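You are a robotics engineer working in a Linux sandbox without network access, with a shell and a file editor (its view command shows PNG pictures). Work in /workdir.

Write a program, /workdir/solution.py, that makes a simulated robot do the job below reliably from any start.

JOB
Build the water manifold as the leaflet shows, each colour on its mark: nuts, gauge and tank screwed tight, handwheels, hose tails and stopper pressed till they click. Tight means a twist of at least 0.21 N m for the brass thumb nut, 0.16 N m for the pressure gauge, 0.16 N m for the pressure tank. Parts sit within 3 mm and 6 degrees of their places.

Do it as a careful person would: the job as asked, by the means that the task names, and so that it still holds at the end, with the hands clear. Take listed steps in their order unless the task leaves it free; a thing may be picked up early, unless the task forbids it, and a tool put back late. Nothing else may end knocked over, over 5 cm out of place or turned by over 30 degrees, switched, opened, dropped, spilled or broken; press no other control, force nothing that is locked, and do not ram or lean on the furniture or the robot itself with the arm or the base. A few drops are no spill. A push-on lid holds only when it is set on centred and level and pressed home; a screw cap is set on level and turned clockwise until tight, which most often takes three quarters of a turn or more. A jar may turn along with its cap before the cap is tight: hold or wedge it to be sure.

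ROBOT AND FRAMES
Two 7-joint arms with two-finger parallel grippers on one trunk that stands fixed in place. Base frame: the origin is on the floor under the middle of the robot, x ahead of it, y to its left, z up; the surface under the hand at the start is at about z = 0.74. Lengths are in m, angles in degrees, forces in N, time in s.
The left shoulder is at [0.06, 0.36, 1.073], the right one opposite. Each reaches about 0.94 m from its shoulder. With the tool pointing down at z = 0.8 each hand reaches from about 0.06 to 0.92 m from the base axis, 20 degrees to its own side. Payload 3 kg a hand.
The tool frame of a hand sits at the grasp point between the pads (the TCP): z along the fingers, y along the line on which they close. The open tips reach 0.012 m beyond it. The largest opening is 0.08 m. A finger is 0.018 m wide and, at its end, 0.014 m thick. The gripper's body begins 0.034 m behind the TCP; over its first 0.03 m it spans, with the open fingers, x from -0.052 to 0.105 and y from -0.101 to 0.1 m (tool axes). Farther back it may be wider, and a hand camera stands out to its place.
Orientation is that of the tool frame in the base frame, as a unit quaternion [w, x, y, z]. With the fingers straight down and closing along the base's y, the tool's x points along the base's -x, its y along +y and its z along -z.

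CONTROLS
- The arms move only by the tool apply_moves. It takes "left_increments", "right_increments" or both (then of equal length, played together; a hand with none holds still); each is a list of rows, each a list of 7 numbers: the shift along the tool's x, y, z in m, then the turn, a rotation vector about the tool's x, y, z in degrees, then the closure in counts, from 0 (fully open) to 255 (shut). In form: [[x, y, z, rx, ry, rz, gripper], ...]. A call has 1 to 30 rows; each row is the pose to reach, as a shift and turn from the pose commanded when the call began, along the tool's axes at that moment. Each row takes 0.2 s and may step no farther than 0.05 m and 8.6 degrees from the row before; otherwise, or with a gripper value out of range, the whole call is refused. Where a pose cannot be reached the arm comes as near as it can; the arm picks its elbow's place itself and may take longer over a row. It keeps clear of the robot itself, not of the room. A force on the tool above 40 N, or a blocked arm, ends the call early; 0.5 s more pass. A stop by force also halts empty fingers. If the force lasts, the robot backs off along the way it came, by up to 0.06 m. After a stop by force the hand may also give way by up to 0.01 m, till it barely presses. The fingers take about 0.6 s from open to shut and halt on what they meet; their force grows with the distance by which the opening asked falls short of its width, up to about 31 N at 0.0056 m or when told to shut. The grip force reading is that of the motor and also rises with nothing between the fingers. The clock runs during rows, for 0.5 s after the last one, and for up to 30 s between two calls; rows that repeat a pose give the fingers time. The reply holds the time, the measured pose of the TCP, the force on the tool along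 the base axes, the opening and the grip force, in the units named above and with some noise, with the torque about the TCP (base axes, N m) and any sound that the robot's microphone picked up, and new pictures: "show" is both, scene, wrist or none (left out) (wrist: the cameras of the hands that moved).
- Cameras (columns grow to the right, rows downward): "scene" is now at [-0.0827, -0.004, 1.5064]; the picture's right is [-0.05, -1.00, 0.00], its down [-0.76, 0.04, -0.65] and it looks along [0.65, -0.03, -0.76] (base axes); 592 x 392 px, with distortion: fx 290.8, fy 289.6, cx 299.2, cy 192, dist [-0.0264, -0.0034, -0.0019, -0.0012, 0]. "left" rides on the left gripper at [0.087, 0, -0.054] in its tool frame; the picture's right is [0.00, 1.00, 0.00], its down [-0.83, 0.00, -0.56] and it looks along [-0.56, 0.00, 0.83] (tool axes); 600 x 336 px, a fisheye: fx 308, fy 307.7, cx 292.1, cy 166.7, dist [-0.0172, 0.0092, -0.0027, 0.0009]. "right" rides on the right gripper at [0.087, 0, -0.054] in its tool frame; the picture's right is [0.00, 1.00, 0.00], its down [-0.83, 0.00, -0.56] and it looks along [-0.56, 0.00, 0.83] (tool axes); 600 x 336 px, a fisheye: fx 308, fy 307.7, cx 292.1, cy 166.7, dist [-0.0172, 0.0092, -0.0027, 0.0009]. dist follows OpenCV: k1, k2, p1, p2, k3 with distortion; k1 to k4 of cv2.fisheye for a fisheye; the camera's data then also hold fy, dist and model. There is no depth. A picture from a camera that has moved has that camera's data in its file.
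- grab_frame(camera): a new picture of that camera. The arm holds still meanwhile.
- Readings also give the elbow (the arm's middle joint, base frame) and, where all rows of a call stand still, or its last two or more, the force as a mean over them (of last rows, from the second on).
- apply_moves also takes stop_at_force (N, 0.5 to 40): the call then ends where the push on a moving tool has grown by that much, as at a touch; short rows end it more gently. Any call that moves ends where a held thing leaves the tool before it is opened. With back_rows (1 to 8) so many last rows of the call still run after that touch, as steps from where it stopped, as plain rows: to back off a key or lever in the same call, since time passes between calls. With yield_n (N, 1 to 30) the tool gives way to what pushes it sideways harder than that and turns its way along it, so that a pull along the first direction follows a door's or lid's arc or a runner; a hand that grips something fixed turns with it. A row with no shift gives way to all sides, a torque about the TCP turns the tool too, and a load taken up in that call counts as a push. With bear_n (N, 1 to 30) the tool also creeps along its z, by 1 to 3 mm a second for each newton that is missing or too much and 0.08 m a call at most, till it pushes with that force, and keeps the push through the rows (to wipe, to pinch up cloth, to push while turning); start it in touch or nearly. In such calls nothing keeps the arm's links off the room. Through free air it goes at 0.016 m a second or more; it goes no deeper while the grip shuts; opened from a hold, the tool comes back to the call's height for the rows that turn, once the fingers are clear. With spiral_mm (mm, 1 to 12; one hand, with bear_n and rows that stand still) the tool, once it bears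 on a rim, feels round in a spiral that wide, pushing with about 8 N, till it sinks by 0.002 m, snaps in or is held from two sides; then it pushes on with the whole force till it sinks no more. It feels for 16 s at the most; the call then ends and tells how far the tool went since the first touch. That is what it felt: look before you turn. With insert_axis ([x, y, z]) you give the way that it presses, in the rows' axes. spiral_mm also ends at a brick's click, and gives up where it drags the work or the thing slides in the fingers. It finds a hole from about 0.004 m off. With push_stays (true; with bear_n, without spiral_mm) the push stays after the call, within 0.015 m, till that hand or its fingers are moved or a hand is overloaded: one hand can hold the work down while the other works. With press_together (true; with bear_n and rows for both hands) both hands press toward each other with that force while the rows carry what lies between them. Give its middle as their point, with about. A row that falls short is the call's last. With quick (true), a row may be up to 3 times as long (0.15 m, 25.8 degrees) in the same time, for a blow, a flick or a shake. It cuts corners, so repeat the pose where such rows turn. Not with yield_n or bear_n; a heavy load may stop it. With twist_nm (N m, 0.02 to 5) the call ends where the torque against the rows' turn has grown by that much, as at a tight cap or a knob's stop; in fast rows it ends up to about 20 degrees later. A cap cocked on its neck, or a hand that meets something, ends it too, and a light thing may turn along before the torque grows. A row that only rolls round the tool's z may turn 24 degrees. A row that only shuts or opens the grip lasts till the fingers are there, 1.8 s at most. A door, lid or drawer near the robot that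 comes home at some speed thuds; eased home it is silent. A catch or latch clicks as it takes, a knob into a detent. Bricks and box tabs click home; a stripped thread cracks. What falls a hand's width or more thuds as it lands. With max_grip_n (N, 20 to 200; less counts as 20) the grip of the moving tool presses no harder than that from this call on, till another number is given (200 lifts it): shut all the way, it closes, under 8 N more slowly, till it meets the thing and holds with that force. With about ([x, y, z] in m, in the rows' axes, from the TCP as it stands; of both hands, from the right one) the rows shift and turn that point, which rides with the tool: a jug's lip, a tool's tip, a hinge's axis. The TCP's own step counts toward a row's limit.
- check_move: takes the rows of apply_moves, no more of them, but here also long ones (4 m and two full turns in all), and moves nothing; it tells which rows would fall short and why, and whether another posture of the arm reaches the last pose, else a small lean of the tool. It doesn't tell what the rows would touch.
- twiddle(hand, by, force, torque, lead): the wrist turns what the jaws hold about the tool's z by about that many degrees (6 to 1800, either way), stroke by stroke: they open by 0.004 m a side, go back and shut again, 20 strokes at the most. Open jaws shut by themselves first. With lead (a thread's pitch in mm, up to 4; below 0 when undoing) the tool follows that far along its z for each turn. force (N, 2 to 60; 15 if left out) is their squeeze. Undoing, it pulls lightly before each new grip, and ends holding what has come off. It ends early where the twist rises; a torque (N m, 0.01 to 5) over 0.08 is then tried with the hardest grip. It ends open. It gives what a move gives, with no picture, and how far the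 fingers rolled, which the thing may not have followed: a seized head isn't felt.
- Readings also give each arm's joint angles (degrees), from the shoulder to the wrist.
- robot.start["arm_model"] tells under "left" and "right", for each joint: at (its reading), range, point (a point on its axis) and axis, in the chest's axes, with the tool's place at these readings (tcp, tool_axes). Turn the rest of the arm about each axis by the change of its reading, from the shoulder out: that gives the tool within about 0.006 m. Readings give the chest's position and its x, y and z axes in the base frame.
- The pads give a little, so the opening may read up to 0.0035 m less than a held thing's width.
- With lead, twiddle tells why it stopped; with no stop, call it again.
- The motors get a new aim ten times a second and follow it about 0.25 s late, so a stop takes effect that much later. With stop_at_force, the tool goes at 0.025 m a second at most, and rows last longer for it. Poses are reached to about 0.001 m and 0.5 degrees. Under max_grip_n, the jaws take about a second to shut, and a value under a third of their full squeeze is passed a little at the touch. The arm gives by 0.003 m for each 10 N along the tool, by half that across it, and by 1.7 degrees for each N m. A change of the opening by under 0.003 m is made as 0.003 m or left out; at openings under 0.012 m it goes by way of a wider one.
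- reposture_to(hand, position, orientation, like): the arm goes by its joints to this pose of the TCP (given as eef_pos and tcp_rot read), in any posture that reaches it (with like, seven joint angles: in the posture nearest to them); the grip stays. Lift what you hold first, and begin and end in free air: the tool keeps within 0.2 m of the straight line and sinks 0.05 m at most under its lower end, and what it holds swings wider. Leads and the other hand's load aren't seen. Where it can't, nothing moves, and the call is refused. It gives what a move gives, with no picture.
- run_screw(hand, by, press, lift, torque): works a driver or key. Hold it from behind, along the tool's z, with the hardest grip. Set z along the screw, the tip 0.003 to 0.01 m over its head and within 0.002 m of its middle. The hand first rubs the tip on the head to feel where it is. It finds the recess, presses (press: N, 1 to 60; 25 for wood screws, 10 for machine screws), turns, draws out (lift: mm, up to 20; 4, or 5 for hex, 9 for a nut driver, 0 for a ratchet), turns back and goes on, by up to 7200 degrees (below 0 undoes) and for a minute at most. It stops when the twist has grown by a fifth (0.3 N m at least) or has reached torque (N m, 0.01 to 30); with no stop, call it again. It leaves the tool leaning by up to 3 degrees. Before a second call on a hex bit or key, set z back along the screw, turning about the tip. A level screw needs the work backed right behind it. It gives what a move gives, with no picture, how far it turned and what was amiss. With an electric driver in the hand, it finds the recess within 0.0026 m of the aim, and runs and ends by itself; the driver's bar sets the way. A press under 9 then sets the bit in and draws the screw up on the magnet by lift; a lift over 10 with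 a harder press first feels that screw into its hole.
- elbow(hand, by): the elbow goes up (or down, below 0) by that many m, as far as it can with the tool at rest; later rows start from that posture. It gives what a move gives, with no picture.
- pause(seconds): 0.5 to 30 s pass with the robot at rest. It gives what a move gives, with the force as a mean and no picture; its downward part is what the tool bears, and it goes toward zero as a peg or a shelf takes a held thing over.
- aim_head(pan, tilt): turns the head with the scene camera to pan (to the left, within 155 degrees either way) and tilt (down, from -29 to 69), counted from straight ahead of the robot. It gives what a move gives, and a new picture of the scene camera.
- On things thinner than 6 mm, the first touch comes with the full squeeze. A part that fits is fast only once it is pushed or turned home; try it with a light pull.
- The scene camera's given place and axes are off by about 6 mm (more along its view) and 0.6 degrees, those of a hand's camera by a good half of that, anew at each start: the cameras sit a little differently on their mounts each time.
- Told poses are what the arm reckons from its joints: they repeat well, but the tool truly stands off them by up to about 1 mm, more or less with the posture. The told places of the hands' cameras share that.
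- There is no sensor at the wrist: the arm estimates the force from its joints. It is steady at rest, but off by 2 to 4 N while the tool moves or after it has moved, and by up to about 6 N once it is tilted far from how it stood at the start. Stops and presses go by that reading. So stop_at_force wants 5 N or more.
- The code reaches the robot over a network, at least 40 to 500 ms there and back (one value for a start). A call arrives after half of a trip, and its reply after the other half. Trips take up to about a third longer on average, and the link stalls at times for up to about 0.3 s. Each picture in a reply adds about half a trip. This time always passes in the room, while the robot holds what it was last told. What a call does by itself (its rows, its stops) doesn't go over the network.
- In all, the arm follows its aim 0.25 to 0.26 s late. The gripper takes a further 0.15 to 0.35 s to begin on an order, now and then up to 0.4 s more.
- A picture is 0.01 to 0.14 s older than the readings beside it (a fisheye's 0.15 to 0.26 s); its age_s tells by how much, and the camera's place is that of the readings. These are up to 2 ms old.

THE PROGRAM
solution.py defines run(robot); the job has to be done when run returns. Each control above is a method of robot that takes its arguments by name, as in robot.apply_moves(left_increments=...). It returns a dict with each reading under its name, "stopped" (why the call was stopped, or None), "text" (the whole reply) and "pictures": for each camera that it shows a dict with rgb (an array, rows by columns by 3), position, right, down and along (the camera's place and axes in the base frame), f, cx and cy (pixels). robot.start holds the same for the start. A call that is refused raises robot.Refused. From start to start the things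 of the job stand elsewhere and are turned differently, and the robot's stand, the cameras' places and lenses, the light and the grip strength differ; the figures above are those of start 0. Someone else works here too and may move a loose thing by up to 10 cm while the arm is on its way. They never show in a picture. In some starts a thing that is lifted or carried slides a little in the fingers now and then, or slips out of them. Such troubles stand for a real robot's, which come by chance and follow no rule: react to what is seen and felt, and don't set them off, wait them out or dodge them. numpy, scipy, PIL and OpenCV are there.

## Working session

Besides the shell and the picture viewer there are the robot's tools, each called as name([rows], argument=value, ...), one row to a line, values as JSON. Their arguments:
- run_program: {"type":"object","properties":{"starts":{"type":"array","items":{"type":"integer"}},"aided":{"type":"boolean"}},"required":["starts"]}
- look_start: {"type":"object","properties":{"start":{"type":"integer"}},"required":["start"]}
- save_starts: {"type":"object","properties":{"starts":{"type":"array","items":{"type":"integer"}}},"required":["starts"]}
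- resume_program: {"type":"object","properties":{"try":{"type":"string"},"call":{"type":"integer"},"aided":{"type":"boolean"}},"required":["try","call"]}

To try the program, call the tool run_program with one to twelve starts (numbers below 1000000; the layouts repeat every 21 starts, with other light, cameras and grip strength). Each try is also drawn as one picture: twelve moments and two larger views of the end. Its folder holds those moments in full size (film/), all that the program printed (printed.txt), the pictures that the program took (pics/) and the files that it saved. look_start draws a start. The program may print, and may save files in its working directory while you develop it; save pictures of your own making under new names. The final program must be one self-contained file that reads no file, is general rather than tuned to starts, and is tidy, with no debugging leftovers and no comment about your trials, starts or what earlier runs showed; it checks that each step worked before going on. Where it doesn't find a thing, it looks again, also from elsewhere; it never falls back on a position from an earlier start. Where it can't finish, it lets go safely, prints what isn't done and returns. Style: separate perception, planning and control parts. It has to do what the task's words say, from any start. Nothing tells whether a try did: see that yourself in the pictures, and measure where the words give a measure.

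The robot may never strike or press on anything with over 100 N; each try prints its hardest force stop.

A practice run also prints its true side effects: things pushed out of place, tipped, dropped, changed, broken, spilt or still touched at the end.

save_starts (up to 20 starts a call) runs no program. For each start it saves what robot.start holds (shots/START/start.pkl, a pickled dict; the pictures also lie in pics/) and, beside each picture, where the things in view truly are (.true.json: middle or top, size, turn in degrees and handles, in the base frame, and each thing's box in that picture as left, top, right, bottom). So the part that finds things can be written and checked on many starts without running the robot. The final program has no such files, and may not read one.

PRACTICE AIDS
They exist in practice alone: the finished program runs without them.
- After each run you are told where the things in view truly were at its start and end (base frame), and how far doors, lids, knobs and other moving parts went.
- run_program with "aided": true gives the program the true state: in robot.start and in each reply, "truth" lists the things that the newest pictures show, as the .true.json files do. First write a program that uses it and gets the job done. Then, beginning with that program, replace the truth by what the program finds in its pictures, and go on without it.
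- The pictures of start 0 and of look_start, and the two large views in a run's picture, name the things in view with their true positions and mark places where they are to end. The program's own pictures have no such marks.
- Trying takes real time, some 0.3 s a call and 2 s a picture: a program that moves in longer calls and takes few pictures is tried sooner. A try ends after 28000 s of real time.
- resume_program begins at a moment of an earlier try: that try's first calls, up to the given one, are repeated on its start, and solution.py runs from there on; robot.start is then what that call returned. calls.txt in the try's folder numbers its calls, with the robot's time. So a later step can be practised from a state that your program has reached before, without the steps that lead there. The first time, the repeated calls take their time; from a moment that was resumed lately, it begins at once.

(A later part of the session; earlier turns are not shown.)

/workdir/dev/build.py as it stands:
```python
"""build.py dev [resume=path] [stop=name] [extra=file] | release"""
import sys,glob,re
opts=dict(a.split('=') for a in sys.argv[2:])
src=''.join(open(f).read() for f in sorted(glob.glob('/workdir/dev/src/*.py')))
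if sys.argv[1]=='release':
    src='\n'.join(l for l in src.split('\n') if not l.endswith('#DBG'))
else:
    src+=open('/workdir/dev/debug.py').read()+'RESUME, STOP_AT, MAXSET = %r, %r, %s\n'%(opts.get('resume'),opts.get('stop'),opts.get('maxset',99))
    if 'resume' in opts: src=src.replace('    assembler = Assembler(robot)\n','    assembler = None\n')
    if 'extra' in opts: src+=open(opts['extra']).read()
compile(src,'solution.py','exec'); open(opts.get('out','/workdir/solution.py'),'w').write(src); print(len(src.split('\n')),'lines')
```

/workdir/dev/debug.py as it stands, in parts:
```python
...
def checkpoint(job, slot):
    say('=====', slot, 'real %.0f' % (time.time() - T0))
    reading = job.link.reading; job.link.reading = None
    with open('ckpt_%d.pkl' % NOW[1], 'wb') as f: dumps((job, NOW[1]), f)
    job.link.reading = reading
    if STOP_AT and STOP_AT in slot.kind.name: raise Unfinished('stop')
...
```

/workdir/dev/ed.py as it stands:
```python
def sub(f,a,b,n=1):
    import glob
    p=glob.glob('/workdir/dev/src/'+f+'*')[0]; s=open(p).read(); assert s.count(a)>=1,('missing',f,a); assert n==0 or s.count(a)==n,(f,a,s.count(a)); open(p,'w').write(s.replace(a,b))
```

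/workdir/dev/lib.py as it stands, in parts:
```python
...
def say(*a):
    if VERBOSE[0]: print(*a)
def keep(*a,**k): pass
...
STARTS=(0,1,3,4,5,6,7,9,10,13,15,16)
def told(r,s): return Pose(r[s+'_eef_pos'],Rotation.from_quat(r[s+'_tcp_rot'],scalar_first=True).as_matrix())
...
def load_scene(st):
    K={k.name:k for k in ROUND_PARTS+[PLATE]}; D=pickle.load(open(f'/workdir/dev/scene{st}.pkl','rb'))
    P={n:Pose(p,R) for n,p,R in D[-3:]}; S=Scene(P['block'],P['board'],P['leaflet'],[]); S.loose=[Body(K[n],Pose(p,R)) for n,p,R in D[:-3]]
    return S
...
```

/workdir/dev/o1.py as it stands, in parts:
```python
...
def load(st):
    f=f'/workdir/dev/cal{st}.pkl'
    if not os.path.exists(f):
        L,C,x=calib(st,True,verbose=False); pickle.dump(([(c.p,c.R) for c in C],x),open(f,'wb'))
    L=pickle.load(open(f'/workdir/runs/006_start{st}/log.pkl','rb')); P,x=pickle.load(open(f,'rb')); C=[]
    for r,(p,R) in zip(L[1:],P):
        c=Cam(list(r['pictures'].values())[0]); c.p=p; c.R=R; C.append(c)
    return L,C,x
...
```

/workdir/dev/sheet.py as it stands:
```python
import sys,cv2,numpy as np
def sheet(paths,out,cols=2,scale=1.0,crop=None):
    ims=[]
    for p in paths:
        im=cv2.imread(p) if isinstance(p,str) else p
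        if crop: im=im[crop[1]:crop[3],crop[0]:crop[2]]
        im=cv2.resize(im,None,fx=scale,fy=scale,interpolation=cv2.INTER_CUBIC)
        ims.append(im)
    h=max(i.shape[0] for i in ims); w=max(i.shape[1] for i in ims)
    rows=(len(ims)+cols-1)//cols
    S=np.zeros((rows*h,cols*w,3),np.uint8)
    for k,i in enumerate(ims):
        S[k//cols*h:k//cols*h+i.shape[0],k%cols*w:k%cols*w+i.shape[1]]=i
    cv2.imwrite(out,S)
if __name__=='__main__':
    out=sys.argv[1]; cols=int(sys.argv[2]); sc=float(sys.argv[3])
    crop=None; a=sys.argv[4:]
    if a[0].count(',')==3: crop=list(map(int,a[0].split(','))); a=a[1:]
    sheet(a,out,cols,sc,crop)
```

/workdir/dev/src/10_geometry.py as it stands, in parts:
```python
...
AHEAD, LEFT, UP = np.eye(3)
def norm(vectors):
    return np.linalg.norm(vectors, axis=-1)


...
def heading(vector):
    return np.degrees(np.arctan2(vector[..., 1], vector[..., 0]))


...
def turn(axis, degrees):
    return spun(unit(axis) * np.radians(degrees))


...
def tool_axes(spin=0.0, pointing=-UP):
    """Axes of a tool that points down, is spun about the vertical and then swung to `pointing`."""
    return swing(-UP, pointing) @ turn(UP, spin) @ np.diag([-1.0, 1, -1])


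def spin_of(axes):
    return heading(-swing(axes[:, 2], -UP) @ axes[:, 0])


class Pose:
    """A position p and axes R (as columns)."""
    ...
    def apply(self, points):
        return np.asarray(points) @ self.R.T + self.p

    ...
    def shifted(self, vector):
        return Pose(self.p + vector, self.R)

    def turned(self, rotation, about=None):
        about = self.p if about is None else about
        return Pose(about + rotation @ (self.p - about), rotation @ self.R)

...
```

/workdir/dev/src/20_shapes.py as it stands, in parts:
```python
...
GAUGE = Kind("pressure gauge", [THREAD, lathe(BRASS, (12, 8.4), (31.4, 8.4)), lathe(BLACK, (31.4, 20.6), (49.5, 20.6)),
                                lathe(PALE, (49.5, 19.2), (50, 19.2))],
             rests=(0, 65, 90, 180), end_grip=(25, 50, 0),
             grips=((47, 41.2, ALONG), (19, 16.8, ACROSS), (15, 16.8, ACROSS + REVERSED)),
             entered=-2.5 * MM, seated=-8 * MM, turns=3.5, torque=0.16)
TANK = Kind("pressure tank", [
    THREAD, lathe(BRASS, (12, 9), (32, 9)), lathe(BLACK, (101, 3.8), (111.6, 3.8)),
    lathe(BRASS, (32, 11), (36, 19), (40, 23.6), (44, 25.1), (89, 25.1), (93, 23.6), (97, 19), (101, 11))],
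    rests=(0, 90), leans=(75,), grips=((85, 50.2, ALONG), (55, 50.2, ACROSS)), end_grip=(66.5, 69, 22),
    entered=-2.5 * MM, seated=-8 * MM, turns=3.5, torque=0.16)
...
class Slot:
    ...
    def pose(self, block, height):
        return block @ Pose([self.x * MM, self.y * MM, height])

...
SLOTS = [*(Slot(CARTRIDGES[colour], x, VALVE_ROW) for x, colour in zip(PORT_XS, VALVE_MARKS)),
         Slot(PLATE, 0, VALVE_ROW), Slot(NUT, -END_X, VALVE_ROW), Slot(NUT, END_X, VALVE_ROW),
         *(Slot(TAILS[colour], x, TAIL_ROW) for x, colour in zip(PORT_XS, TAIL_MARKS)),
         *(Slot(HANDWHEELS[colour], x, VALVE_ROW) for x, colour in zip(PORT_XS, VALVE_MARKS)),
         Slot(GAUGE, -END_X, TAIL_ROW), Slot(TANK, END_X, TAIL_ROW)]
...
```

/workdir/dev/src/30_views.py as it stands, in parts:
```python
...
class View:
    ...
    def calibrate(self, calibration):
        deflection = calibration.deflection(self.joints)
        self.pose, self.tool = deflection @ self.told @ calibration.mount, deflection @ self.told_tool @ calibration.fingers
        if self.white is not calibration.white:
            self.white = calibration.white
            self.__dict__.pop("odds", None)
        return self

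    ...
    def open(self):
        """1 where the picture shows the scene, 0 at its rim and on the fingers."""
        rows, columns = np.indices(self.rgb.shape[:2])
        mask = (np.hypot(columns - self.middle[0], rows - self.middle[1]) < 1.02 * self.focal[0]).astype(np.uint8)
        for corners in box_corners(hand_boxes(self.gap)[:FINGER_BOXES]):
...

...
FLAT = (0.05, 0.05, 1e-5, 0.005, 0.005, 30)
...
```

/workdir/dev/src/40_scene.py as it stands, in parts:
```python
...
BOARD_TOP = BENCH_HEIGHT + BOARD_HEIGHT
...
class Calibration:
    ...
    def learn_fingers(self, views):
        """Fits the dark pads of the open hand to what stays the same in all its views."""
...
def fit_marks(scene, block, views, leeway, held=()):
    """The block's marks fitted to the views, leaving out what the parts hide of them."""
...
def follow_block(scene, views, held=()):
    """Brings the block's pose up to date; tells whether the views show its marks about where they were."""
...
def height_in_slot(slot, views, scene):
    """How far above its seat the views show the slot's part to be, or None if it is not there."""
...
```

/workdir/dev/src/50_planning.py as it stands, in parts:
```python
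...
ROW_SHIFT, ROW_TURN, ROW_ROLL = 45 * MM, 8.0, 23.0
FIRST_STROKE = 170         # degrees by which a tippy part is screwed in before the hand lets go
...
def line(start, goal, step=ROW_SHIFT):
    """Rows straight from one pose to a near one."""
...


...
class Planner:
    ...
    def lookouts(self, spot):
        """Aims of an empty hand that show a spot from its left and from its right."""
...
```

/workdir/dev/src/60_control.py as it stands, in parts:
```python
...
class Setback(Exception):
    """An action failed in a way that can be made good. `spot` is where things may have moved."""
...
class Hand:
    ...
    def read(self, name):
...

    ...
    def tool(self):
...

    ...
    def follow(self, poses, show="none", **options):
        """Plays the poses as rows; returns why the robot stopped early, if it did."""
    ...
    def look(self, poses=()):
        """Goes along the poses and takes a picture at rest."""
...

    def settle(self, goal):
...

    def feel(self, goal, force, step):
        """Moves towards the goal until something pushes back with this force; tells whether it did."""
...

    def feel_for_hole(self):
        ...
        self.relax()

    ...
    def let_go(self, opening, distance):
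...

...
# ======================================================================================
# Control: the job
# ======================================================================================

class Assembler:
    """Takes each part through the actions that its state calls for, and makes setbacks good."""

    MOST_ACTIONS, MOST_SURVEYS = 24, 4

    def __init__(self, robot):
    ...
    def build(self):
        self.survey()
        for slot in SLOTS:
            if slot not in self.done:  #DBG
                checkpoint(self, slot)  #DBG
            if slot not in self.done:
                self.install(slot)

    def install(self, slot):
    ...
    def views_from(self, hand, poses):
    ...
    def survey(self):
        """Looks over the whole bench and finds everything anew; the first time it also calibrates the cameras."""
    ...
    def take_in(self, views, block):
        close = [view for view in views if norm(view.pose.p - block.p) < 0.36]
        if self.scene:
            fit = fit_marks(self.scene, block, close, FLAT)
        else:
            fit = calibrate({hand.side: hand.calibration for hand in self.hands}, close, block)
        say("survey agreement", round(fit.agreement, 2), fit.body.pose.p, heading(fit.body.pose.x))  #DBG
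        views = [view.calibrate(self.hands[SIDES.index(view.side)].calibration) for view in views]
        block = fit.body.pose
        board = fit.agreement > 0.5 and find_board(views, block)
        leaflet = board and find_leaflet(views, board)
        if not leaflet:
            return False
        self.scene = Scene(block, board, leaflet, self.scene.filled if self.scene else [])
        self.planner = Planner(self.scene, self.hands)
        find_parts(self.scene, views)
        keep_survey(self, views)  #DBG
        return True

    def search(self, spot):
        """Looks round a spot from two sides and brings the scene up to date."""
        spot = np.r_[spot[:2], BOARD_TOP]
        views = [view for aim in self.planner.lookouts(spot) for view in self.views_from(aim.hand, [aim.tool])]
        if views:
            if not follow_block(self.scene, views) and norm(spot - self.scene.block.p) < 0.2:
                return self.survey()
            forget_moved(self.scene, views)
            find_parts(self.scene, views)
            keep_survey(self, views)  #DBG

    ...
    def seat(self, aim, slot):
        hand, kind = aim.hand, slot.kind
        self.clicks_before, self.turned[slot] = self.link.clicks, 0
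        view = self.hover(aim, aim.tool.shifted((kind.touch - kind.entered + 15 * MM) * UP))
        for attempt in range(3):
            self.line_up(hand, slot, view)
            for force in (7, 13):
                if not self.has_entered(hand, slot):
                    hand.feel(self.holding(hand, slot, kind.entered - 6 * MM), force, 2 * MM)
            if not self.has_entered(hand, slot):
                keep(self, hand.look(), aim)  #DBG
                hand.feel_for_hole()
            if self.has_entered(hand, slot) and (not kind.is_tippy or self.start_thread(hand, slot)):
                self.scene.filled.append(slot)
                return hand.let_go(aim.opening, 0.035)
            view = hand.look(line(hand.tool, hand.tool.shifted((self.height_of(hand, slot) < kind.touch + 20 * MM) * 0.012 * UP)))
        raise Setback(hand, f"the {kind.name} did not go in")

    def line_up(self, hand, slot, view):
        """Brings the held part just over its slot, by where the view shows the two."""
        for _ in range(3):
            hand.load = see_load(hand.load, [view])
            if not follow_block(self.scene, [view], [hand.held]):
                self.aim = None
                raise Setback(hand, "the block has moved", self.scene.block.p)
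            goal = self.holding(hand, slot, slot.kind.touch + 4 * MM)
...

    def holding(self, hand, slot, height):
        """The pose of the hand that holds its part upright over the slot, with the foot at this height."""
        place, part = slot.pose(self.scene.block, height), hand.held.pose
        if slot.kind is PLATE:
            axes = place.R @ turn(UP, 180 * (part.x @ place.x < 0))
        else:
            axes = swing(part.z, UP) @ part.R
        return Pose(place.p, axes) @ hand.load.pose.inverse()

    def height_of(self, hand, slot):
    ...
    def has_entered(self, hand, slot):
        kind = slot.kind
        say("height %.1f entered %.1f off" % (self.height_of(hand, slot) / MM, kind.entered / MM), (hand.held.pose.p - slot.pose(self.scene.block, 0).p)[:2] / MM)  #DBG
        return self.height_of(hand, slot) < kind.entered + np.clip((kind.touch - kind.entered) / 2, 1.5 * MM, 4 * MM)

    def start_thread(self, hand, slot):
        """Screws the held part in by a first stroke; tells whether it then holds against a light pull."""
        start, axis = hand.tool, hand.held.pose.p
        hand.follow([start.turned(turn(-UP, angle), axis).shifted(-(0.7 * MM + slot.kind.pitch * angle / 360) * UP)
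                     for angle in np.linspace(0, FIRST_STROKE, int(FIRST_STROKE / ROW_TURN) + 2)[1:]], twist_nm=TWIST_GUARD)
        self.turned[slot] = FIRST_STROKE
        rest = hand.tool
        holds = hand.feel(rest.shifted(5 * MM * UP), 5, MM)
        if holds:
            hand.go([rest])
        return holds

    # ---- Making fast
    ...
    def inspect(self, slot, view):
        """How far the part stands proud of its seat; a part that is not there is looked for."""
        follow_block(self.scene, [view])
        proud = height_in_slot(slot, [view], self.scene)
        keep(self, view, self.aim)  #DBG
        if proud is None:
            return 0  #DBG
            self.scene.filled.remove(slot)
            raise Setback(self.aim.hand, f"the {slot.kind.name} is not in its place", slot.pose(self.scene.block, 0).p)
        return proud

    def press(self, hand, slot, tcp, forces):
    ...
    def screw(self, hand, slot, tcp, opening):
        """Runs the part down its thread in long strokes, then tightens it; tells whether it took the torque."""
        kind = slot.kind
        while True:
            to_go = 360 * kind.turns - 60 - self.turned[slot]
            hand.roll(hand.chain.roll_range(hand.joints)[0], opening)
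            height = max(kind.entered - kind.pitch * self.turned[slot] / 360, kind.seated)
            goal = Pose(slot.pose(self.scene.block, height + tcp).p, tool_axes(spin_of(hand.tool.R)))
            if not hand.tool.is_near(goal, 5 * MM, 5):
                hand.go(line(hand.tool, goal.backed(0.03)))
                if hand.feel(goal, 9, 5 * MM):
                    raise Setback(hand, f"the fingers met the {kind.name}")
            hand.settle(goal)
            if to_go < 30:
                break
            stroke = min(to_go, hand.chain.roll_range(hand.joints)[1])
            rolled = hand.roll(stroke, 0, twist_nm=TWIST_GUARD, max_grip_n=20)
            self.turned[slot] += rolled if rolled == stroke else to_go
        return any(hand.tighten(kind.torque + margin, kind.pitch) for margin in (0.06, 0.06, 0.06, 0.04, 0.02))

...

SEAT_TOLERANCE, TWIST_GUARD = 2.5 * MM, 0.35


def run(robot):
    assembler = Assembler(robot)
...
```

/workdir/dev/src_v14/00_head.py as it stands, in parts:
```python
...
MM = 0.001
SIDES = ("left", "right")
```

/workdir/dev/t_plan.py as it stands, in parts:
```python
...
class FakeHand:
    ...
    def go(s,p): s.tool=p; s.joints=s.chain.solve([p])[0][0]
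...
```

View /workdir/start0/pics/000_scene.png

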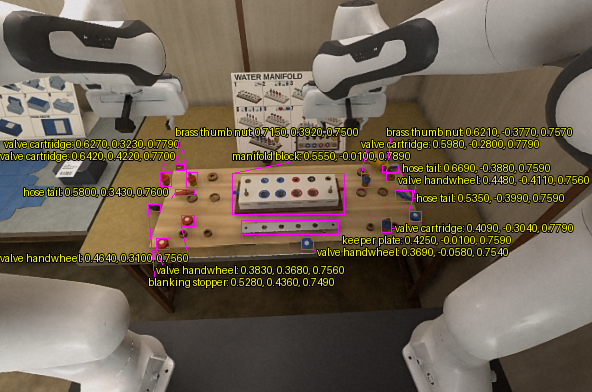

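```bash
cd /workdir; ls runs; ls runs/014_start4; tail -n 120 runs/014_start4/log.txt | cut -c1-220
```

```text
002_start1
003_start0
004_start0
005_start0
005_start13
005_start2
006_start0
006_start1
006_start10
006_start13
006_start15
006_start16
006_start3
006_start4
006_start5
006_start6
006_start7
006_start9
007_start10
007_start13
007_start15
008_start0
009_start0
010_start0
010_start6
011_start0
011_start6
012_start9
013_start1
013_start10
013_start4
014_start1
014_start10
014_start4
015_start1
calls.log
calls.txt
ckpt_104.pkl
ckpt_119.pkl
ckpt_140.pkl
ckpt_190.pkl
ckpt_237.pkl
ckpt_277.pkl
ckpt_318.pkl
ckpt_348.pkl
ckpt_380.pkl
ckpt_408.pkl
ckpt_433.pkl
ckpt_46.pkl
ckpt_63.pkl
ckpt_89.pkl
film
film.png
log.txt
pics
printed.txt
solution.py
views.pkl
 274   717 slot blue hose tail at -78 mm along the block ag 0.47 n 28 share 0.98 [ 0.04 -0.04 -0.35]
 276   721 press from -1.0
 277   722 ===== blue hose tail at -26 mm along the block real 1363
 277   722 aim R blue hose tail t90 y-78 (0.688 -0.424 0.763) spin -78 tilt 0 open 36 cost 29
 281   734 confirm blue hose tail ag 1.00 share 0.99 shift [ 1.38  0.4  -0.  ]
 281   734 pick R blue hose tail t90 y-78 (0.689 -0.424 0.763) spin -78 tilt 0 open 36 cost 28
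 286   746 aim R  (0.500 0.000 0.950) spin 90 tilt 45 open 30 cost 3
 290   756 load blue hose tail ag 0.94 n 88 was [24.85  0.    3.93] [-1. -0. -0.] is [27.08  0.33  2.07] [-1.   -0.01  0.01]
 294   765 aim L  (0.633 -0.085 0.830) spin 25 tilt 0 open 26 cost 3
 298   773 load blue hose tail ag 0.77 n 36 was [ 0.33  0.   53.92] [-0. -0. -1.] is [ 1.8   0.17 54.06] [-0.03  0.   -1.  ]
 298   773 block ag 0.86 n 149 [-0.18  0.43  0.  ] -0.03
 300   776 height 3.1 entered -22.7 off [ 0.9  -0.04]
 301   780 height -23.1 entered -22.7 off [-0.36 -0.02]
 301   780 height -23.1 entered -22.7 off [-0.36 -0.02]
 301   780 height -23.1 entered -22.7 off [-0.36 -0.02]
 302   782 aim L  (0.633 -0.085 0.849) spin 30 tilt 0 open 0 cost 3
 304   785 block ag 0.89 n 153 [ 0.11 -0.33  0.  ] -0.03
 304   785 slot blue hose tail at -26 mm along the block ag 0.35 n 21 share 0.99 [ 0.05 -0.09  0.17]
 306   789 press from 0.1
 307   793    > apply_moves {'stop_at_force': 34}  ['heard: snap']
 307   793 press to -1.2 1
 308   794 SETBACK the arm did not get to its pose
 313   802 block ag 0.82 n 268 [0.33 0.56 0.  ] -0.08
 313   802 scene: pressure tank [ 741 -121  774] t91 y-129 | pressure gauge [719  85 775] t0 y-41 | red hose tail [410  27 749] t90 y-92 | blue handwheel [ 498 -451  757] t0 y-106 | red handwheel [473  89 757] t0 y144 | 
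 313   802 aim L  (0.633 -0.084 0.849) spin 50 tilt 0 open 0 cost 5
 315   806 block ag 0.85 n 110 [-0.56 -0.33  0.  ] 0.01
 315   806 slot blue hose tail at -26 mm along the block ag 0.44 n 25 share 1.00 [-0.01 -0.01 -0.7 ]
 317   810 press from -0.9
 318   811 ===== red hose tail at +26 mm along the block real 1520
 318   811 aim L red hose tail t90 y-92 (0.406 0.027 0.754) spin -2 tilt 0 open 78 cost 69
 320   818 confirm red hose tail ag 0.79 share 1.00 shift [ 0.54  0.02 -0.01]
 320   818 pick L red hose tail t91 y-92 (0.410 0.046 0.759) spin -93 tilt 15 open 28 cost 42
 325   833 aim L  (0.500 0.000 0.950) spin -90 tilt 46 open 22 cost 0
 329   842 load red hose tail ag 0.96 n 68 was [12.1  -0.    8.75] [-1.    0.    0.02] is [12.72 -1.12  8.71] [-1.  0. -0.]
 334   851 aim R  (0.633 -0.137 0.827) spin -42 tilt 0 open 26 cost 1
 338   860 load red hose tail ag 0.84 n 37 was [ 0.09  0.   51.  ] [ 0. -0. -1.] is [ 0.89 -0.26 51.96] [-0.03  0.   -1.  ]
 338   860 block ag 0.84 n 116 [ 0.62  1.11 -0.  ] 0.09
 340   862 height 4.1 entered -22.7 off [-0.45 -0.49]
 341   866 height -22.6 entered -22.7 off [-0.3   0.51]
 341   866 height -22.6 entered -22.7 off [-0.3   0.51]
 341   866 height -22.6 entered -22.7 off [-0.3   0.51]
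 342   868 aim R  (0.633 -0.136 0.849) spin -20 tilt 0 open 0 cost 0
 344   870 block ag 0.88 n 151 [-0.61 -0.05 -0.  ] -0.09
 344   870 slot red hose tail at +26 mm along the block ag 0.37 n 22 share 1.00 [0.02 0.05 1.06]
 346   874 press from 1.7
 347   879    > apply_moves {'stop_at_force': 34} stopped in row 18 (right hand): the force on the tool changed by as much as was asked; the commanded pose now lies on the row's line, as far ['heard: snap']
 347   879 press to 0.3 1
 348   880 ===== blanking stopper at +78 mm along the block real 1617
 348   880 aim L blanking stopper t80 y51 (0.564 0.286 0.764) spin 51 tilt 10 open 28 cost 39
 352   893 confirm blanking stopper ag 1.00 share 0.93 shift [ 1.45 -1.21 -0.  ]
 352   893 pick L blanking stopper t78 y51 (0.565 0.285 0.766) spin 51 tilt 12 open 28 cost 38
 358   906 aim L  (0.500 0.000 0.950) spin -90 tilt 45 open 22 cost 3
 362   917 load blanking stopper ag 0.63 n 40 was [13.01  0.    8.15] [-1. -0. -0.] is [12.78 -0.79  5.19] [-1.   -0.01  0.02]
 366   925 aim R  (0.633 -0.188 0.818) spin -49 tilt 0 open 35 cost 1
 370   934 load blanking stopper ag 0.86 n 37 was [-0.13 -0.   41.22] [ 0.  0. -1.] is [ 1.36  0.09 42.99] [-0.08 -0.   -1.  ]
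 370   934 block ag 0.83 n 68 [ 0.56  0.3  -0.  ] 0.14
 371   936 load blanking stopper ag 0.88 n 38 was [ 1.36  0.09 42.99] [-0.08 -0.   -1.  ] is [ 0.36  0.08 43.93] [-0.08  0.   -1.  ]
 371   936 block ag 0.71 n 61 [-0.3   0.36 -0.  ] 0.11
 372   938 height 3.5 entered -22.7 off [-0.18 -0.71]
 373   942 height -23.2 entered -22.7 off [0.53 0.25]
 373   942 height -23.2 entered -22.7 off [0.53 0.25]
 373   942 height -23.2 entered -22.7 off [0.53 0.25]
 374   944 aim R  (0.633 -0.187 0.825) spin -20 tilt 0 open 0 cost 1
 376   946 block ag 0.78 n 112 [ 0.12 -0.63 -0.  ] -0.27
 376   946 slot blanking stopper at +78 mm along the block ag 0.20 n 10 share 0.99 [0.03 0.07 0.22]
 378   951 press from 2.0
 379   955    > apply_moves {'stop_at_force': 34} stopped in row 18 (right hand): the force on the tool changed by as much as was asked; the commanded pose now lies on the row's line, as far ['heard: snap']
 379   955 press to 0.5 1
 380   956 ===== blue handwheel at -78 mm along the block real 1744
 380   956 aim R blue handwheel t0 y-106 (0.498 -0.450 0.764) spin -15 tilt 0 open 49 cost 6
 382   961 confirm blue handwheel ag 0.70 share 0.86 shift [0.07 0.17 0.  ]
 382   961 pick R blue handwheel t0 y173 (0.499 -0.449 0.764) spin 15 tilt 0 open 49 cost 5
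 388   972 aim R  (0.573 -0.031 0.844) spin 107 tilt 0 open 47 cost 1
 390   977 load blue handwheel ag 0.66 n 43 was [ 0.42  0.   15.22] [-0. -0. -1.] is [-0.85  0.64 16.5 ] [-0.03  0.   -1.  ]
 390   977 block ag 0.74 n 63 [-0.83 -0.42 -0.  ] 0.23
 392   980 height 40.8 entered 29.3 off [0.01 0.13]
 393   982 height 33.7 entered 29.3 off [0.71 1.05]
 394   984 height 28.5 entered 29.3 off [0.53 1.  ]
 394   984 height 28.5 entered 29.3 off [0.53 1.  ]
 395   986 SETBACK the arm did not get to its pose
 402   999 block ag 0.61 n 144 [ 3.22 -2.19  0.  ] -0.08
 402   999 scene: pressure tank [ 741 -121  774] t91 y-129 | pressure gauge [719  85 775] t0 y-41 | red handwheel [473  89 757] t0 y144 | red handwheel [448 285 757] t0 y5 | blue handwheel [ 417 -411  755] t35 y-179 MISS
 402   999 aim L  (0.575 -0.034 0.854) spin -10 tilt 0 open 0 cost 5
 404  1003 block ag 0.47 n 88 [-0.96 -0.51  0.  ] 0.05
 404  1003 slot blue handwheel at -78 mm along the block ag 0.64 n 62 share 0.98 [0.04 0.46 3.18]
 406  1007 press from 3.1
 407  1012    > apply_moves {'stop_at_force': 34} stopped in row 20 (left hand): the force on the tool changed by as much as was asked; the commanded pose now lies on the row's line, as far  ['heard: snap']
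 407  1012 press to 1.5 1
 408  1013 ===== blue handwheel at -26 mm along the block real 1826
 408  1013 aim R blue handwheel t35 y-179 (0.414 -0.411 0.762) spin 14 tilt 12 open 49 cost 20
 412  1022 confirm blue handwheel ag 0.66 share 0.95 shift [-0.71 -0.21 -0.  ]
 412  1022 pick R blue handwheel t42 y-173 (0.412 -0.413 0.764) spin 175 tilt 19 open 49 cost 31
 417  1037 aim R  (0.572 -0.090 0.846) spin 46 tilt 25 open 47 cost 8
 419  1044 load blue handwheel ag 0.22 n 14 was [ 4.35  0.   17.76] [-0.42  0.   -0.91] is [ 5.1   0.04 18.44] [-0.39 -0.   -0.92]
 419  1044 block ag 0.42 n 60 [-0.6   4.16  0.  ] 0.56
 420  1046 load blue handwheel ag 0.28 n 18 was [ 4.35  0.   17.76] [-0.42  0.   -0.91] is [ 4.97 -0.15 18.56] [-0.36 -0.   -0.93]
 420  1046 block ag 0.59 n 81 [-1.56 -0.41 -0.  ] -0.72
 421  1048 height 41.2 entered 29.3 off [-0.47 -0.06]
 422  1049 height 38.8 entered 29.3 off [-0.56 -0.06]
 423  1051 height 38.8 entered 29.3 off [-0.58 -0.2 ]
 425  1057    > apply_moves {'bear_n': 12, 'spiral_mm': 4} stopped in row 2 (right hand): it sank and bears again, or is held from two sides; the commanded pose is now the measured one ['the right tool went since the fir
 426  1058 height 32.7 entered 29.3 off [ 1.06 -1.97]
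 427  1060 aim R  (0.572 -0.083 0.854) spin 110 tilt 0 open 0 cost 2
 429  1064 block ag 0.75 n 80 [ 0.05 -1.45 -0.  ] -0.07
 429  1064 slot blue handwheel at -26 mm along the block ag 0.72 n 70 share 0.95 [0.46 0.09 0.34]
 431  1068 press from 1.6
 432  1072    > apply_moves {'stop_at_force': 34} stopped in row 17 (right hand): the force on the tool changed by as much as was asked; the commanded pose now lies on the row's line, as far ['heard: snap']
 432  1072 press to 0.4 1
 433  1073 ===== red handwheel at +26 mm along the block real 1928
 433  1073 aim L red handwheel t0 y144 (0.473 0.089 0.764) spin -30 tilt 0 open 49 cost 5
 437  1083 confirm red handwheel ag 0.77 share 0.98 shift [ 0.55 -2.39  0.01]
 437  1083 pick L red handwheel t0 y-26 (0.473 0.087 0.764) spin -30 tilt 0 open 49 cost 3
 442  1093 aim L  (0.572 -0.137 0.843) spin -38 tilt 0 open 47 cost 5
 444  1097 load red handwheel ag 0.75 n 48 was [ 0.1   0.   14.27] [-0. -0. -1.] is [-0.05 -0.77 13.74] [-0.02 -0.   -1.  ]
 444  1097 block ag 0.74 n 84 [ 0.85 -0.23  0.  ] 0.09
 445  1098 height 41.4 entered 29.3 off [-0.02 -0.08]
 446  1100 height 34.3 entered 29.3 off [ 1.07 -0.87]
 447  1102 height 29.5 entered 29.3 off [ 0.95 -0.68]
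 447  1102 height 29.5 entered 29.3 off [ 0.95 -0.68]
 448  1105 SETBACK the arm did not get to its pose
```

```bash
cd /workdir; cat > /tmp/e.py <<'EOF'
exec(open('/workdir/dev/ed.py').read())
sub('60','''        close = [view for view in views if norm(view.pose.p - block.p) < 0.36]
        if self.scene:
            fit = fit_marks(self.scene, block, close, FLAT)
        else:
            fit = calibrate({hand.side: hand.calibration for hand in self.hands}, close, block)
        say("survey agreement", round(fit.agreement, 2), fit.body.pose.p, heading(fit.body.pose.x))  #DBG
        views = [view.calibrate(self.hands[SIDES.index(view.side)].calibration) for view in views]
''','''        close = [view for view in views if norm(view.pose.p - block.p) < 0.36]
        calibrations = {hand.side: hand.calibration for hand in self.hands}
        if {view.side for view in close} != set(SIDES):
            return False
        if self.scene:
            fit = fit_marks(self.scene, block, close, FLAT)
        else:
            fit = calibrate(calibrations, close, block)
            for side, calibration in calibrations.items():
                calibration.learn_fingers([view.calibrate(calibration) for view in views if view.side == side])
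        say("survey agreement", round(fit.agreement, 2), fit.body.pose.p, heading(fit.body.pose.x))  #DBG
        views = [view.calibrate(calibrations[view.side]) for view in views]
''')
sub('60','''    def search(self, spot):
        """Looks round a spot from two sides and brings the scene up to date."""
        spot = np.r_[spot[:2], BOARD_TOP]
        views = [view for aim in self.planner.lookouts(spot) for view in self.views_from(aim.hand, [aim.tool])]
        if views:
            if not follow_block(self.scene, views) and norm(spot - self.scene.block.p) < 0.2:
''','''    def look_round(self, spot):
        return [view for aim in self.planner.lookouts(np.r_[spot[:2], BOARD_TOP]) for view in self.views_from(aim.hand, [aim.tool])]

    def search(self, spot):
        """Looks round a spot from two sides and brings the scene up to date."""
        if views := self.look_round(spot):
            if not follow_block(self.scene, views) and norm((spot - self.scene.block.p)[:2]) < 0.2:
''')
sub('60','''            self.line_up(hand, slot, view)
            for force in (7, 13):
                if not self.has_entered(hand, slot):
                    hand.feel(self.holding(hand, slot, kind.entered - 6 * MM), force, 2 * MM)
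            if not self.has_entered(hand, slot):
                keep(self, hand.look(), aim)  #DBG
                hand.feel_for_hole()
            if self.has_entered(hand, slot) and (not kind.is_tippy or self.start_thread(hand, slot)):
                self.scene.filled.append(slot)
                return hand.let_go(aim.opening, 0.035)
            view = hand.look(line(hand.tool, hand.tool.shifted((self.height_of(hand, slot) < kind.touch + 20 * MM) * 0.012 * UP)))
        raise Setback(hand, f"the {kind.name} did not go in")
''','''            self.line_up(hand, slot, view)
            if kind.is_tippy:
                self.touch_rim(hand, slot)
            for force in (7, 13):
                if not self.has_entered(hand, slot):
                    hand.feel(self.holding(hand, slot, kind.entered - 6 * MM), force, 2 * MM)
            if not self.has_entered(hand, slot):
                keep(self, hand.look(), aim)  #DBG
                if misjudged := self.height_of(hand, slot) > kind.touch + 1.2 * MM:
                    self.learn_from_touch(hand, slot)
                if attempt or not misjudged:
                    hand.feel_for_hole()
            if self.has_entered(hand, slot) and (not kind.is_tippy or self.start_thread(hand, slot)):
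                self.scene.filled.append(slot)
                return hand.let_go(aim.opening, 0.035)
            rise = max(kind.touch + 12 * MM - self.height_of(hand, slot), 5 * MM)
            view = hand.look(line(hand.tool, hand.tool.shifted(rise * UP), 8 * MM))
            keep(self, view, aim)  #DBG
        raise Setback(hand, f"the {kind.name} did not go in")
''')
sub('60','''    def holding(self, hand, slot, height):
''','''    def touch_rim(self, hand, slot):
        """Stands the held part beside its hole for a moment, so that the small depth of the hole can be told."""
        aside = 11 * MM * np.sign(slot.x) * self.scene.block.x
        hand.go([self.holding(hand, slot, 5 * MM).shifted(aside)] * 2)
        if hand.feel(self.holding(hand, slot, -7 * MM).shifted(aside), 7, 1.5 * MM):
            self.learn_from_touch(hand, slot)
        hand.go([self.holding(hand, slot, 4 * MM).shifted(aside)] * 2)
        hand.settle(self.holding(hand, slot, 4 * MM))

    def learn_from_touch(self, hand, slot):
        """Shifts the load along the camera's line of sight, which a view leaves least sure, to where it touches."""
        excess = np.clip(self.height_of(hand, slot) - slot.kind.touch, -4 * MM, 4 * MM)
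        sight = hand.load.pose.apply(slot.kind.middle) - hand.camera.p
        say("touch excess %.1f" % (excess / MM))  #DBG
        hand.load = replace(hand.load, pose=hand.load.pose.shifted(sight * excess / max(-hand.tool.R[2] @ sight, 0.7 * norm(sight))))

    def holding(self, hand, slot, height):
''')
sub('60','''        return self.height_of(hand, slot) < kind.entered + np.clip((kind.touch - kind.entered) / 2, 1.5 * MM, 4 * MM)
''','''        return self.height_of(hand, slot) < kind.entered + min((kind.touch - kind.entered) / 2, 4 * MM)
''')
sub('60','''        hand.follow([start.turned(turn(-UP, angle), axis).shifted(-(0.7 * MM + slot.kind.pitch * angle / 360) * UP)
                     for angle in np.linspace(0, FIRST_STROKE, int(FIRST_STROKE / ROW_TURN) + 2)[1:]], twist_nm=TWIST_GUARD)
        self.turned[slot] = FIRST_STROKE
        rest = hand.tool
        holds = hand.feel(rest.shifted(5 * MM * UP), 5, MM)
        if holds:
            hand.go([rest])
        return holds
''','''        stroke = [start.turned(turn(-UP, angle), axis).shifted(-slot.kind.pitch * angle / 360 * UP)
                  for angle in np.linspace(0, FIRST_STROKE, int(FIRST_STROKE / ROW_TURN) + 2)]
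        hand.follow([pose.shifted(-1.5 * MM * UP) for pose in stroke[:-1]] + stroke[-1:], twist_nm=TWIST_GUARD)
        self.turned[slot] = FIRST_STROKE
        rest = hand.tool
        stopped = hand.feel(rest.shifted(5 * MM * UP), 6, MM)
        rise = hand.tool.p[2] - rest.p[2]
        say("pull", stopped, "rise %.1f" % (rise / MM), "sank %.1f" % ((start.p[2] - rest.p[2]) / MM))  #DBG
        hand.go([rest])
        return rise < 3 * MM
''')
sub('60','''        """How far the part stands proud of its seat; a part that is not there is looked for."""
        follow_block(self.scene, [view])
        proud = height_in_slot(slot, [view], self.scene)
        keep(self, view, self.aim)  #DBG
        if proud is None:
            return 0  #DBG
            self.scene.filled.remove(slot)
            raise Setback(self.aim.hand, f"the {slot.kind.name} is not in its place", slot.pose(self.scene.block, 0).p)
        return proud
''','''        """How far the part stands proud of its seat; a part that does not show there is looked for from elsewhere."""
        follow_block(self.scene, [view])
        proud = height_in_slot(slot, [view], self.scene)
        keep(self, view, self.aim)  #DBG
        if proud is not None:
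            return proud
        spot = slot.pose(self.scene.block, 0).p
        views = self.look_round(spot)
        if views and follow_block(self.scene, views) and height_in_slot(slot, views, self.scene) is None:
            self.scene.filled.remove(slot)
        raise Setback(self.aim.hand, f"the {slot.kind.name} does not show in its place", spot)
''')
sub('60','''            goal = Pose(slot.pose(self.scene.block, height + tcp).p, tool_axes(spin_of(hand.tool.R)))
            if not''','''            goal = Pose(slot.pose(self.scene.block, height + tcp).p, tool_axes(spin_of(hand.tool.R))) @ hand.calibration.fingers
            if not''')
sub('60','''            if slot not in self.done:  #DBG
                checkpoint(self, slot)  #DBG
            if slot not in self.done:
                self.install(slot)
''','''            checkpoint(self, slot)  #DBG
            self.install(slot)
''')
sub('60','''SEAT_TOLERANCE, TWIST_GUARD = 2.5 * MM, 0.35


''','')
sub('60','''# Control: the job
# ======================================================================================

''','''# Control: the job
# ======================================================================================

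SEAT_TOLERANCE = 2.5 * MM
TWIST_GUARD = 0.35         # N m at which a long stroke ends early


''')
EOF
python3 /tmp/e.py; cat dev/x1.py | head -40; grep -n "def \|^[A-Z_]* =" dev/lib.py; sed -n 1,60p dev/t_plan.py
```

```text
def run(robot):
    A=Assembler(robot); L,R=A.hands
    def rep(h,goal,like=None):
        t=A.link.reading['time_s']; q0=np.degrees(h.joints)
        like=np.degrees(h.chain.solve([goal])[0][0]) if like is None else like
        try:
            s=A.link.call('reposture_to',hand=h.side,position=goal.p.tolist(),orientation=np.roll(Rotation.from_matrix(goal.R).as_quat(),1).tolist(),like=list(map(float,like)))
            P=h.chain.forward(np.linspace(np.radians(q0),h.joints,11))[0]
            print('%.1fs'%(A.link.reading['time_s']-t),s,q0,'->',np.degrees(h.joints),'like',like,(h.tool.p-goal.p)*1000,'zmin',P[:,2].min().round(3), [l[:200] for l in A.link.reading['text'].split('\n') if not l.startswith(SKIP)])
        except robot.Refused as e: print('REFUSED',q0,like,e)
    L.go(route(L,parking_pose(L)))
    g=Pose([0.45,0,0.98],tool_axes(90,unit([0,1,-1])))
    R.go(route(R,g)); print(np.degrees(R.joints))
    rep(R,parking_pose(R))
    g=Pose([0.45,-0.1,1.0],tool_axes(90)); rep(R,g)
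    q=np.degrees(R.joints); rep(R,g,q+[-130,-2*q[1],130,0,0,0,0]); rep(R,g)
    g=Pose([0.6,-0.1,0.95],tool_axes(0)); rep(R,g)
    q=np.degrees(R.joints); rep(R,g,q+[-60,0,70,0,0,0,0]); rep(R,g)
    rep(R,Pose([0.5,0.0,1.0],tool_axes(170)))
    for kw in (dict(about=[0.002,0.001,0]),dict(yield_n=4),dict(bear_n=3,twist_nm=0.3),dict(bear_n=3,yield_n=4)):
        try:
            t=A.link.reading['time_s']; s=R.follow([R.tool.turned(turn(R.tool.z,a)) for a in (20,40,60)],**kw); print(kw,s,A.link.reading['time_s']-t,R.tool.p,spin_of(R.tool.R))
        except robot.Refused as e: print(kw,'REFUSED',e)
3:def say(*a):
5:def keep(*a,**k): pass
10:def told(r,s): return Pose(r[s+'_eef_pos'],Rotation.from_quat(r[s+'_tcp_rot'],scalar_first=True).as_matrix())
11:def mkview(r,s): return View(r['pictures'][s],s,np.radians(r[s+'_joint angles']),told(r,s),r[s+'_finger_gap'])
12:def dataset(st,run='006'):
15:def draw(view,bodies,gain=1.0,scale=1,colour=(0,255,0)):
23:def classes(odds):
26:def calset(st):
36:def chains(S):
38:def calset(st,run='006'):
49:def versus(b,T):
54:def crop(view,bodies,centre,half=45,scale=4,gain=None):
58:def ccrop(view,centre,half=45,scale=4):
61:def scene_of(st):
64:def load_scene(st):
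68:def zoom(view,body,size=300,radius=None,lines=True,roll=True):
exec(open('/workdir/dev/lib.py').read())
class FakeHand:
    def __init__(s,side,chain):
        s.side,s.chain,s.load,s.gap=side,chain,None,0.08; s.outward=1 if side=='left' else -1
        s.camera=Pose([0.087,0,-0.054],axes_from([-0.5627,0,0.8267],[-0.8267,0,-0.5627])); s.park()
    def go(s,p): s.tool=p; s.joints=s.chain.solve([p])[0][0]
    def park(s): s.go(parking_pose(s))
def desc(a): return '%s (%.2f %.2f %.3f) spin %.0f tilt %.0f open %.0f cost %.0f'%(a.hand.side[0].upper(),*a.tool.p,spin_of(a.tool.R),slant_of(a.tool),a.opening*1000,a.cost)
def simulate(S,H,verbose=True):
    P=Planner(S,H); stats=dict(ho=0,relay=0,fail=[],rows=0)
    def travel(h,goal):
        r=route(h,goal,Obstacles(S))
        if r is None: print('      NO ROUTE',h.side,h.tool.p,goal.p,Obstacles(S).room(h.tool,hand_boxes(h.gap)),Obstacles(S).room(goal,hand_boxes(h.gap))); stats['fail'].append('route')
        else:
            stats['rows']+=len(r)
            for a,b in zip([h.tool]+r,r):
                ang=np.degrees(Rotation.from_matrix(a.R.T@b.R).magnitude()); d=norm(a.p-b.p)
                assert d<0.0495 and (ang<8.55 or (ang<23.9 and d<1e-9 and angle_between(a.z,b.z)<1e-2)),(ang,d)
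            assert r[-1].is_near(goal,1e-6,0.01)
            if not h.chain.solve(r)[1].all(): J,ok=h.chain.solve(r); print('      path leaves the reach',h.side,h.tool.p,goal.p,ok.astype(int),np.degrees(J[~ok][len(J[~ok])//2]).round())
        h.go(goal)
    for slot in SLOTS:
        P.start_afresh(); log=[]; t0=time.time(); odd=False
        for it in range(12):
            h=next((h for h in H if h.load),None)
            if h is None:
                a=P.fetch(slot.kind)
                if a is None: log.append('NO GRIP'); break
                log.append('pick %s t%.0f slant %.0f '%('' if a.body.kind is slot.kind else a.body.kind.name,a.body.tilt,angle_between(a.load.pose.z,-UP))+desc(a))
                a.hand.gap=a.opening; travel(a.hand,a.tool.backed(HOVER)); S.loose.remove(a.body); a.hand.load=a.load; a.hand.gap=a.load.width; a.hand.go(a.tool.shifted(0.025*UP)); P.other(a.hand).park()
                odd|=slant_of(a.tool)>20 or a.opening-a.load.width<0.012
            elif h.load.kind is slot.kind and (a:=P.seating(h,h.load)):
                log.append('seat '+desc(a)); travel(h,a.tool.shifted(UP*(slot.kind.touch-slot.kind.entered+0.015))); h.load=None; S.filled.append(slot); h.go(a.tool.backed(0.05)); odd|=slant_of(a.tool)>8
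                k=slot.kind
                if k.clicks or k.turns:
                    o=P.over(slot,k.seated+k.length+FINGER_REACH,0) if k.clicks else P.over(slot,k.seated+k.grips[0][0]*MM+0.002,k.grips[0][1]*MM+0.01)
                    if o is None: log.append('NO FASTEN'); odd=True
                break
            elif h.load.kind is slot.kind and (m:=P.hand_over(h,h.load)):
                log.append('over '+desc(m[0])+' > '+desc(m[1])); travel(h,m[0].tool); travel(m[1].hand,m[1].tool.backed(0.05)); h.load=None; h.park(); m[1].hand.load=m[1].load; m[1].hand.go(m[1].tool); m[1].hand.gap=m[1].load.width; stats['ho']+=1
            else:
                a=P.resting_place(h,h.load); odd=True
                if a is None: log.append('NO REST'); break
                log.append('rest t%.0f '%a.body.tilt+desc(a)); travel(h,a.tool.shifted(0.02*UP)); h.load=None; S.loose.append(a.body); h.go(a.tool.backed(HOVER)); stats['relay']+=1
        if slot not in S.filled:
            stats['fail'].append(slot.kind.name); S.filled.append(slot); odd=True
            for h in H: h.load=None
            w=[b for b in S.loose if b.kind is slot.kind]
            if w and 'NO GRIP' in log: print('   ',[(b.centre,b.tilt,heading(b.pose.z)) for b in w]); S.loose.remove(w[0])
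        if verbose or odd: print('  %-16s %.1fs'%(slot.kind.name,time.time()-t0),' | '.join(log))
    return stats
if __name__=='__main__':
    for st in map(int,sys.argv[2:]) if sys.argv[2:] else STARTS:
        S=load_scene(st); C=chains(pickle.load(open(f'/workdir/shots/{st}/start.pkl','rb'))); H=[FakeHand(k,C[k]) for k in SIDES]
        print('==',st); t=time.time(); print('  ',simulate(S,H,sys.argv[1]=='v'),'%.0fs'%(time.time()-t))
```

```bash
cd /workdir; export OMP_NUM_THREADS=1; cat > /tmp/a.py <<'EOF'
exec(open('/workdir/dev/lib.py').read())
for st in STARTS:
    S=load_scene(st)
    print(st,[(b.kind.name[9:],(b.centre*1000).round().astype(int).tolist(),round(b.tilt)) for b in S.loose if b.kind in (GAUGE,TANK)])
EOF
python3 /tmp/a.py
cat > dev/x2.py <<'EOF'
def _build(self):
    self.survey()
    for slot in SLOTS[-2:]:
        checkpoint(self, slot)
        self.install(slot)
Assembler.build = _build
EOF
python3 dev/build.py dev maxset=4 extra=dev/x2.py
```

```text
0 [('tank', [690, -349, 774], 92), ('gauge', [718, 68, 765], 0)]
1 [('tank', [766, -270, 765], 91), ('gauge', [696, 324, 774], 0)]
3 [('tank', [588, -92, 773], 91), ('gauge', [593, 174, 774], 0)]
4 [('tank', [741, -122, 774], 90), ('gauge', [720, 85, 774], 0)]
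5 [('tank', [636, -152, 774], 92), ('gauge', [654, 269, 774], 0)]
6 [('tank', [814, -197, 765], 90), ('gauge', [764, 22, 765], 0)]
7 [('tank', [799, -78, 765], 90), ('gauge', [737, 216, 774], 0)]
9 [('tank', [735, -233, 774], 91), ('gauge', [786, -99, 758], 66)]
10 [('tank', [697, -73, 773], 91), ('gauge', [735, 222, 765], 0)]
13 [('tank', [620, -395, 772], 91), ('gauge', [769, 97, 765], 0)]
15 [('tank', [588, -384, 772], 92), ('gauge', [565, 115, 774], 0)]
16 [('tank', [586, -8, 774], 90), ('gauge', [553, 184, 774], 0)]
2226 lines
```

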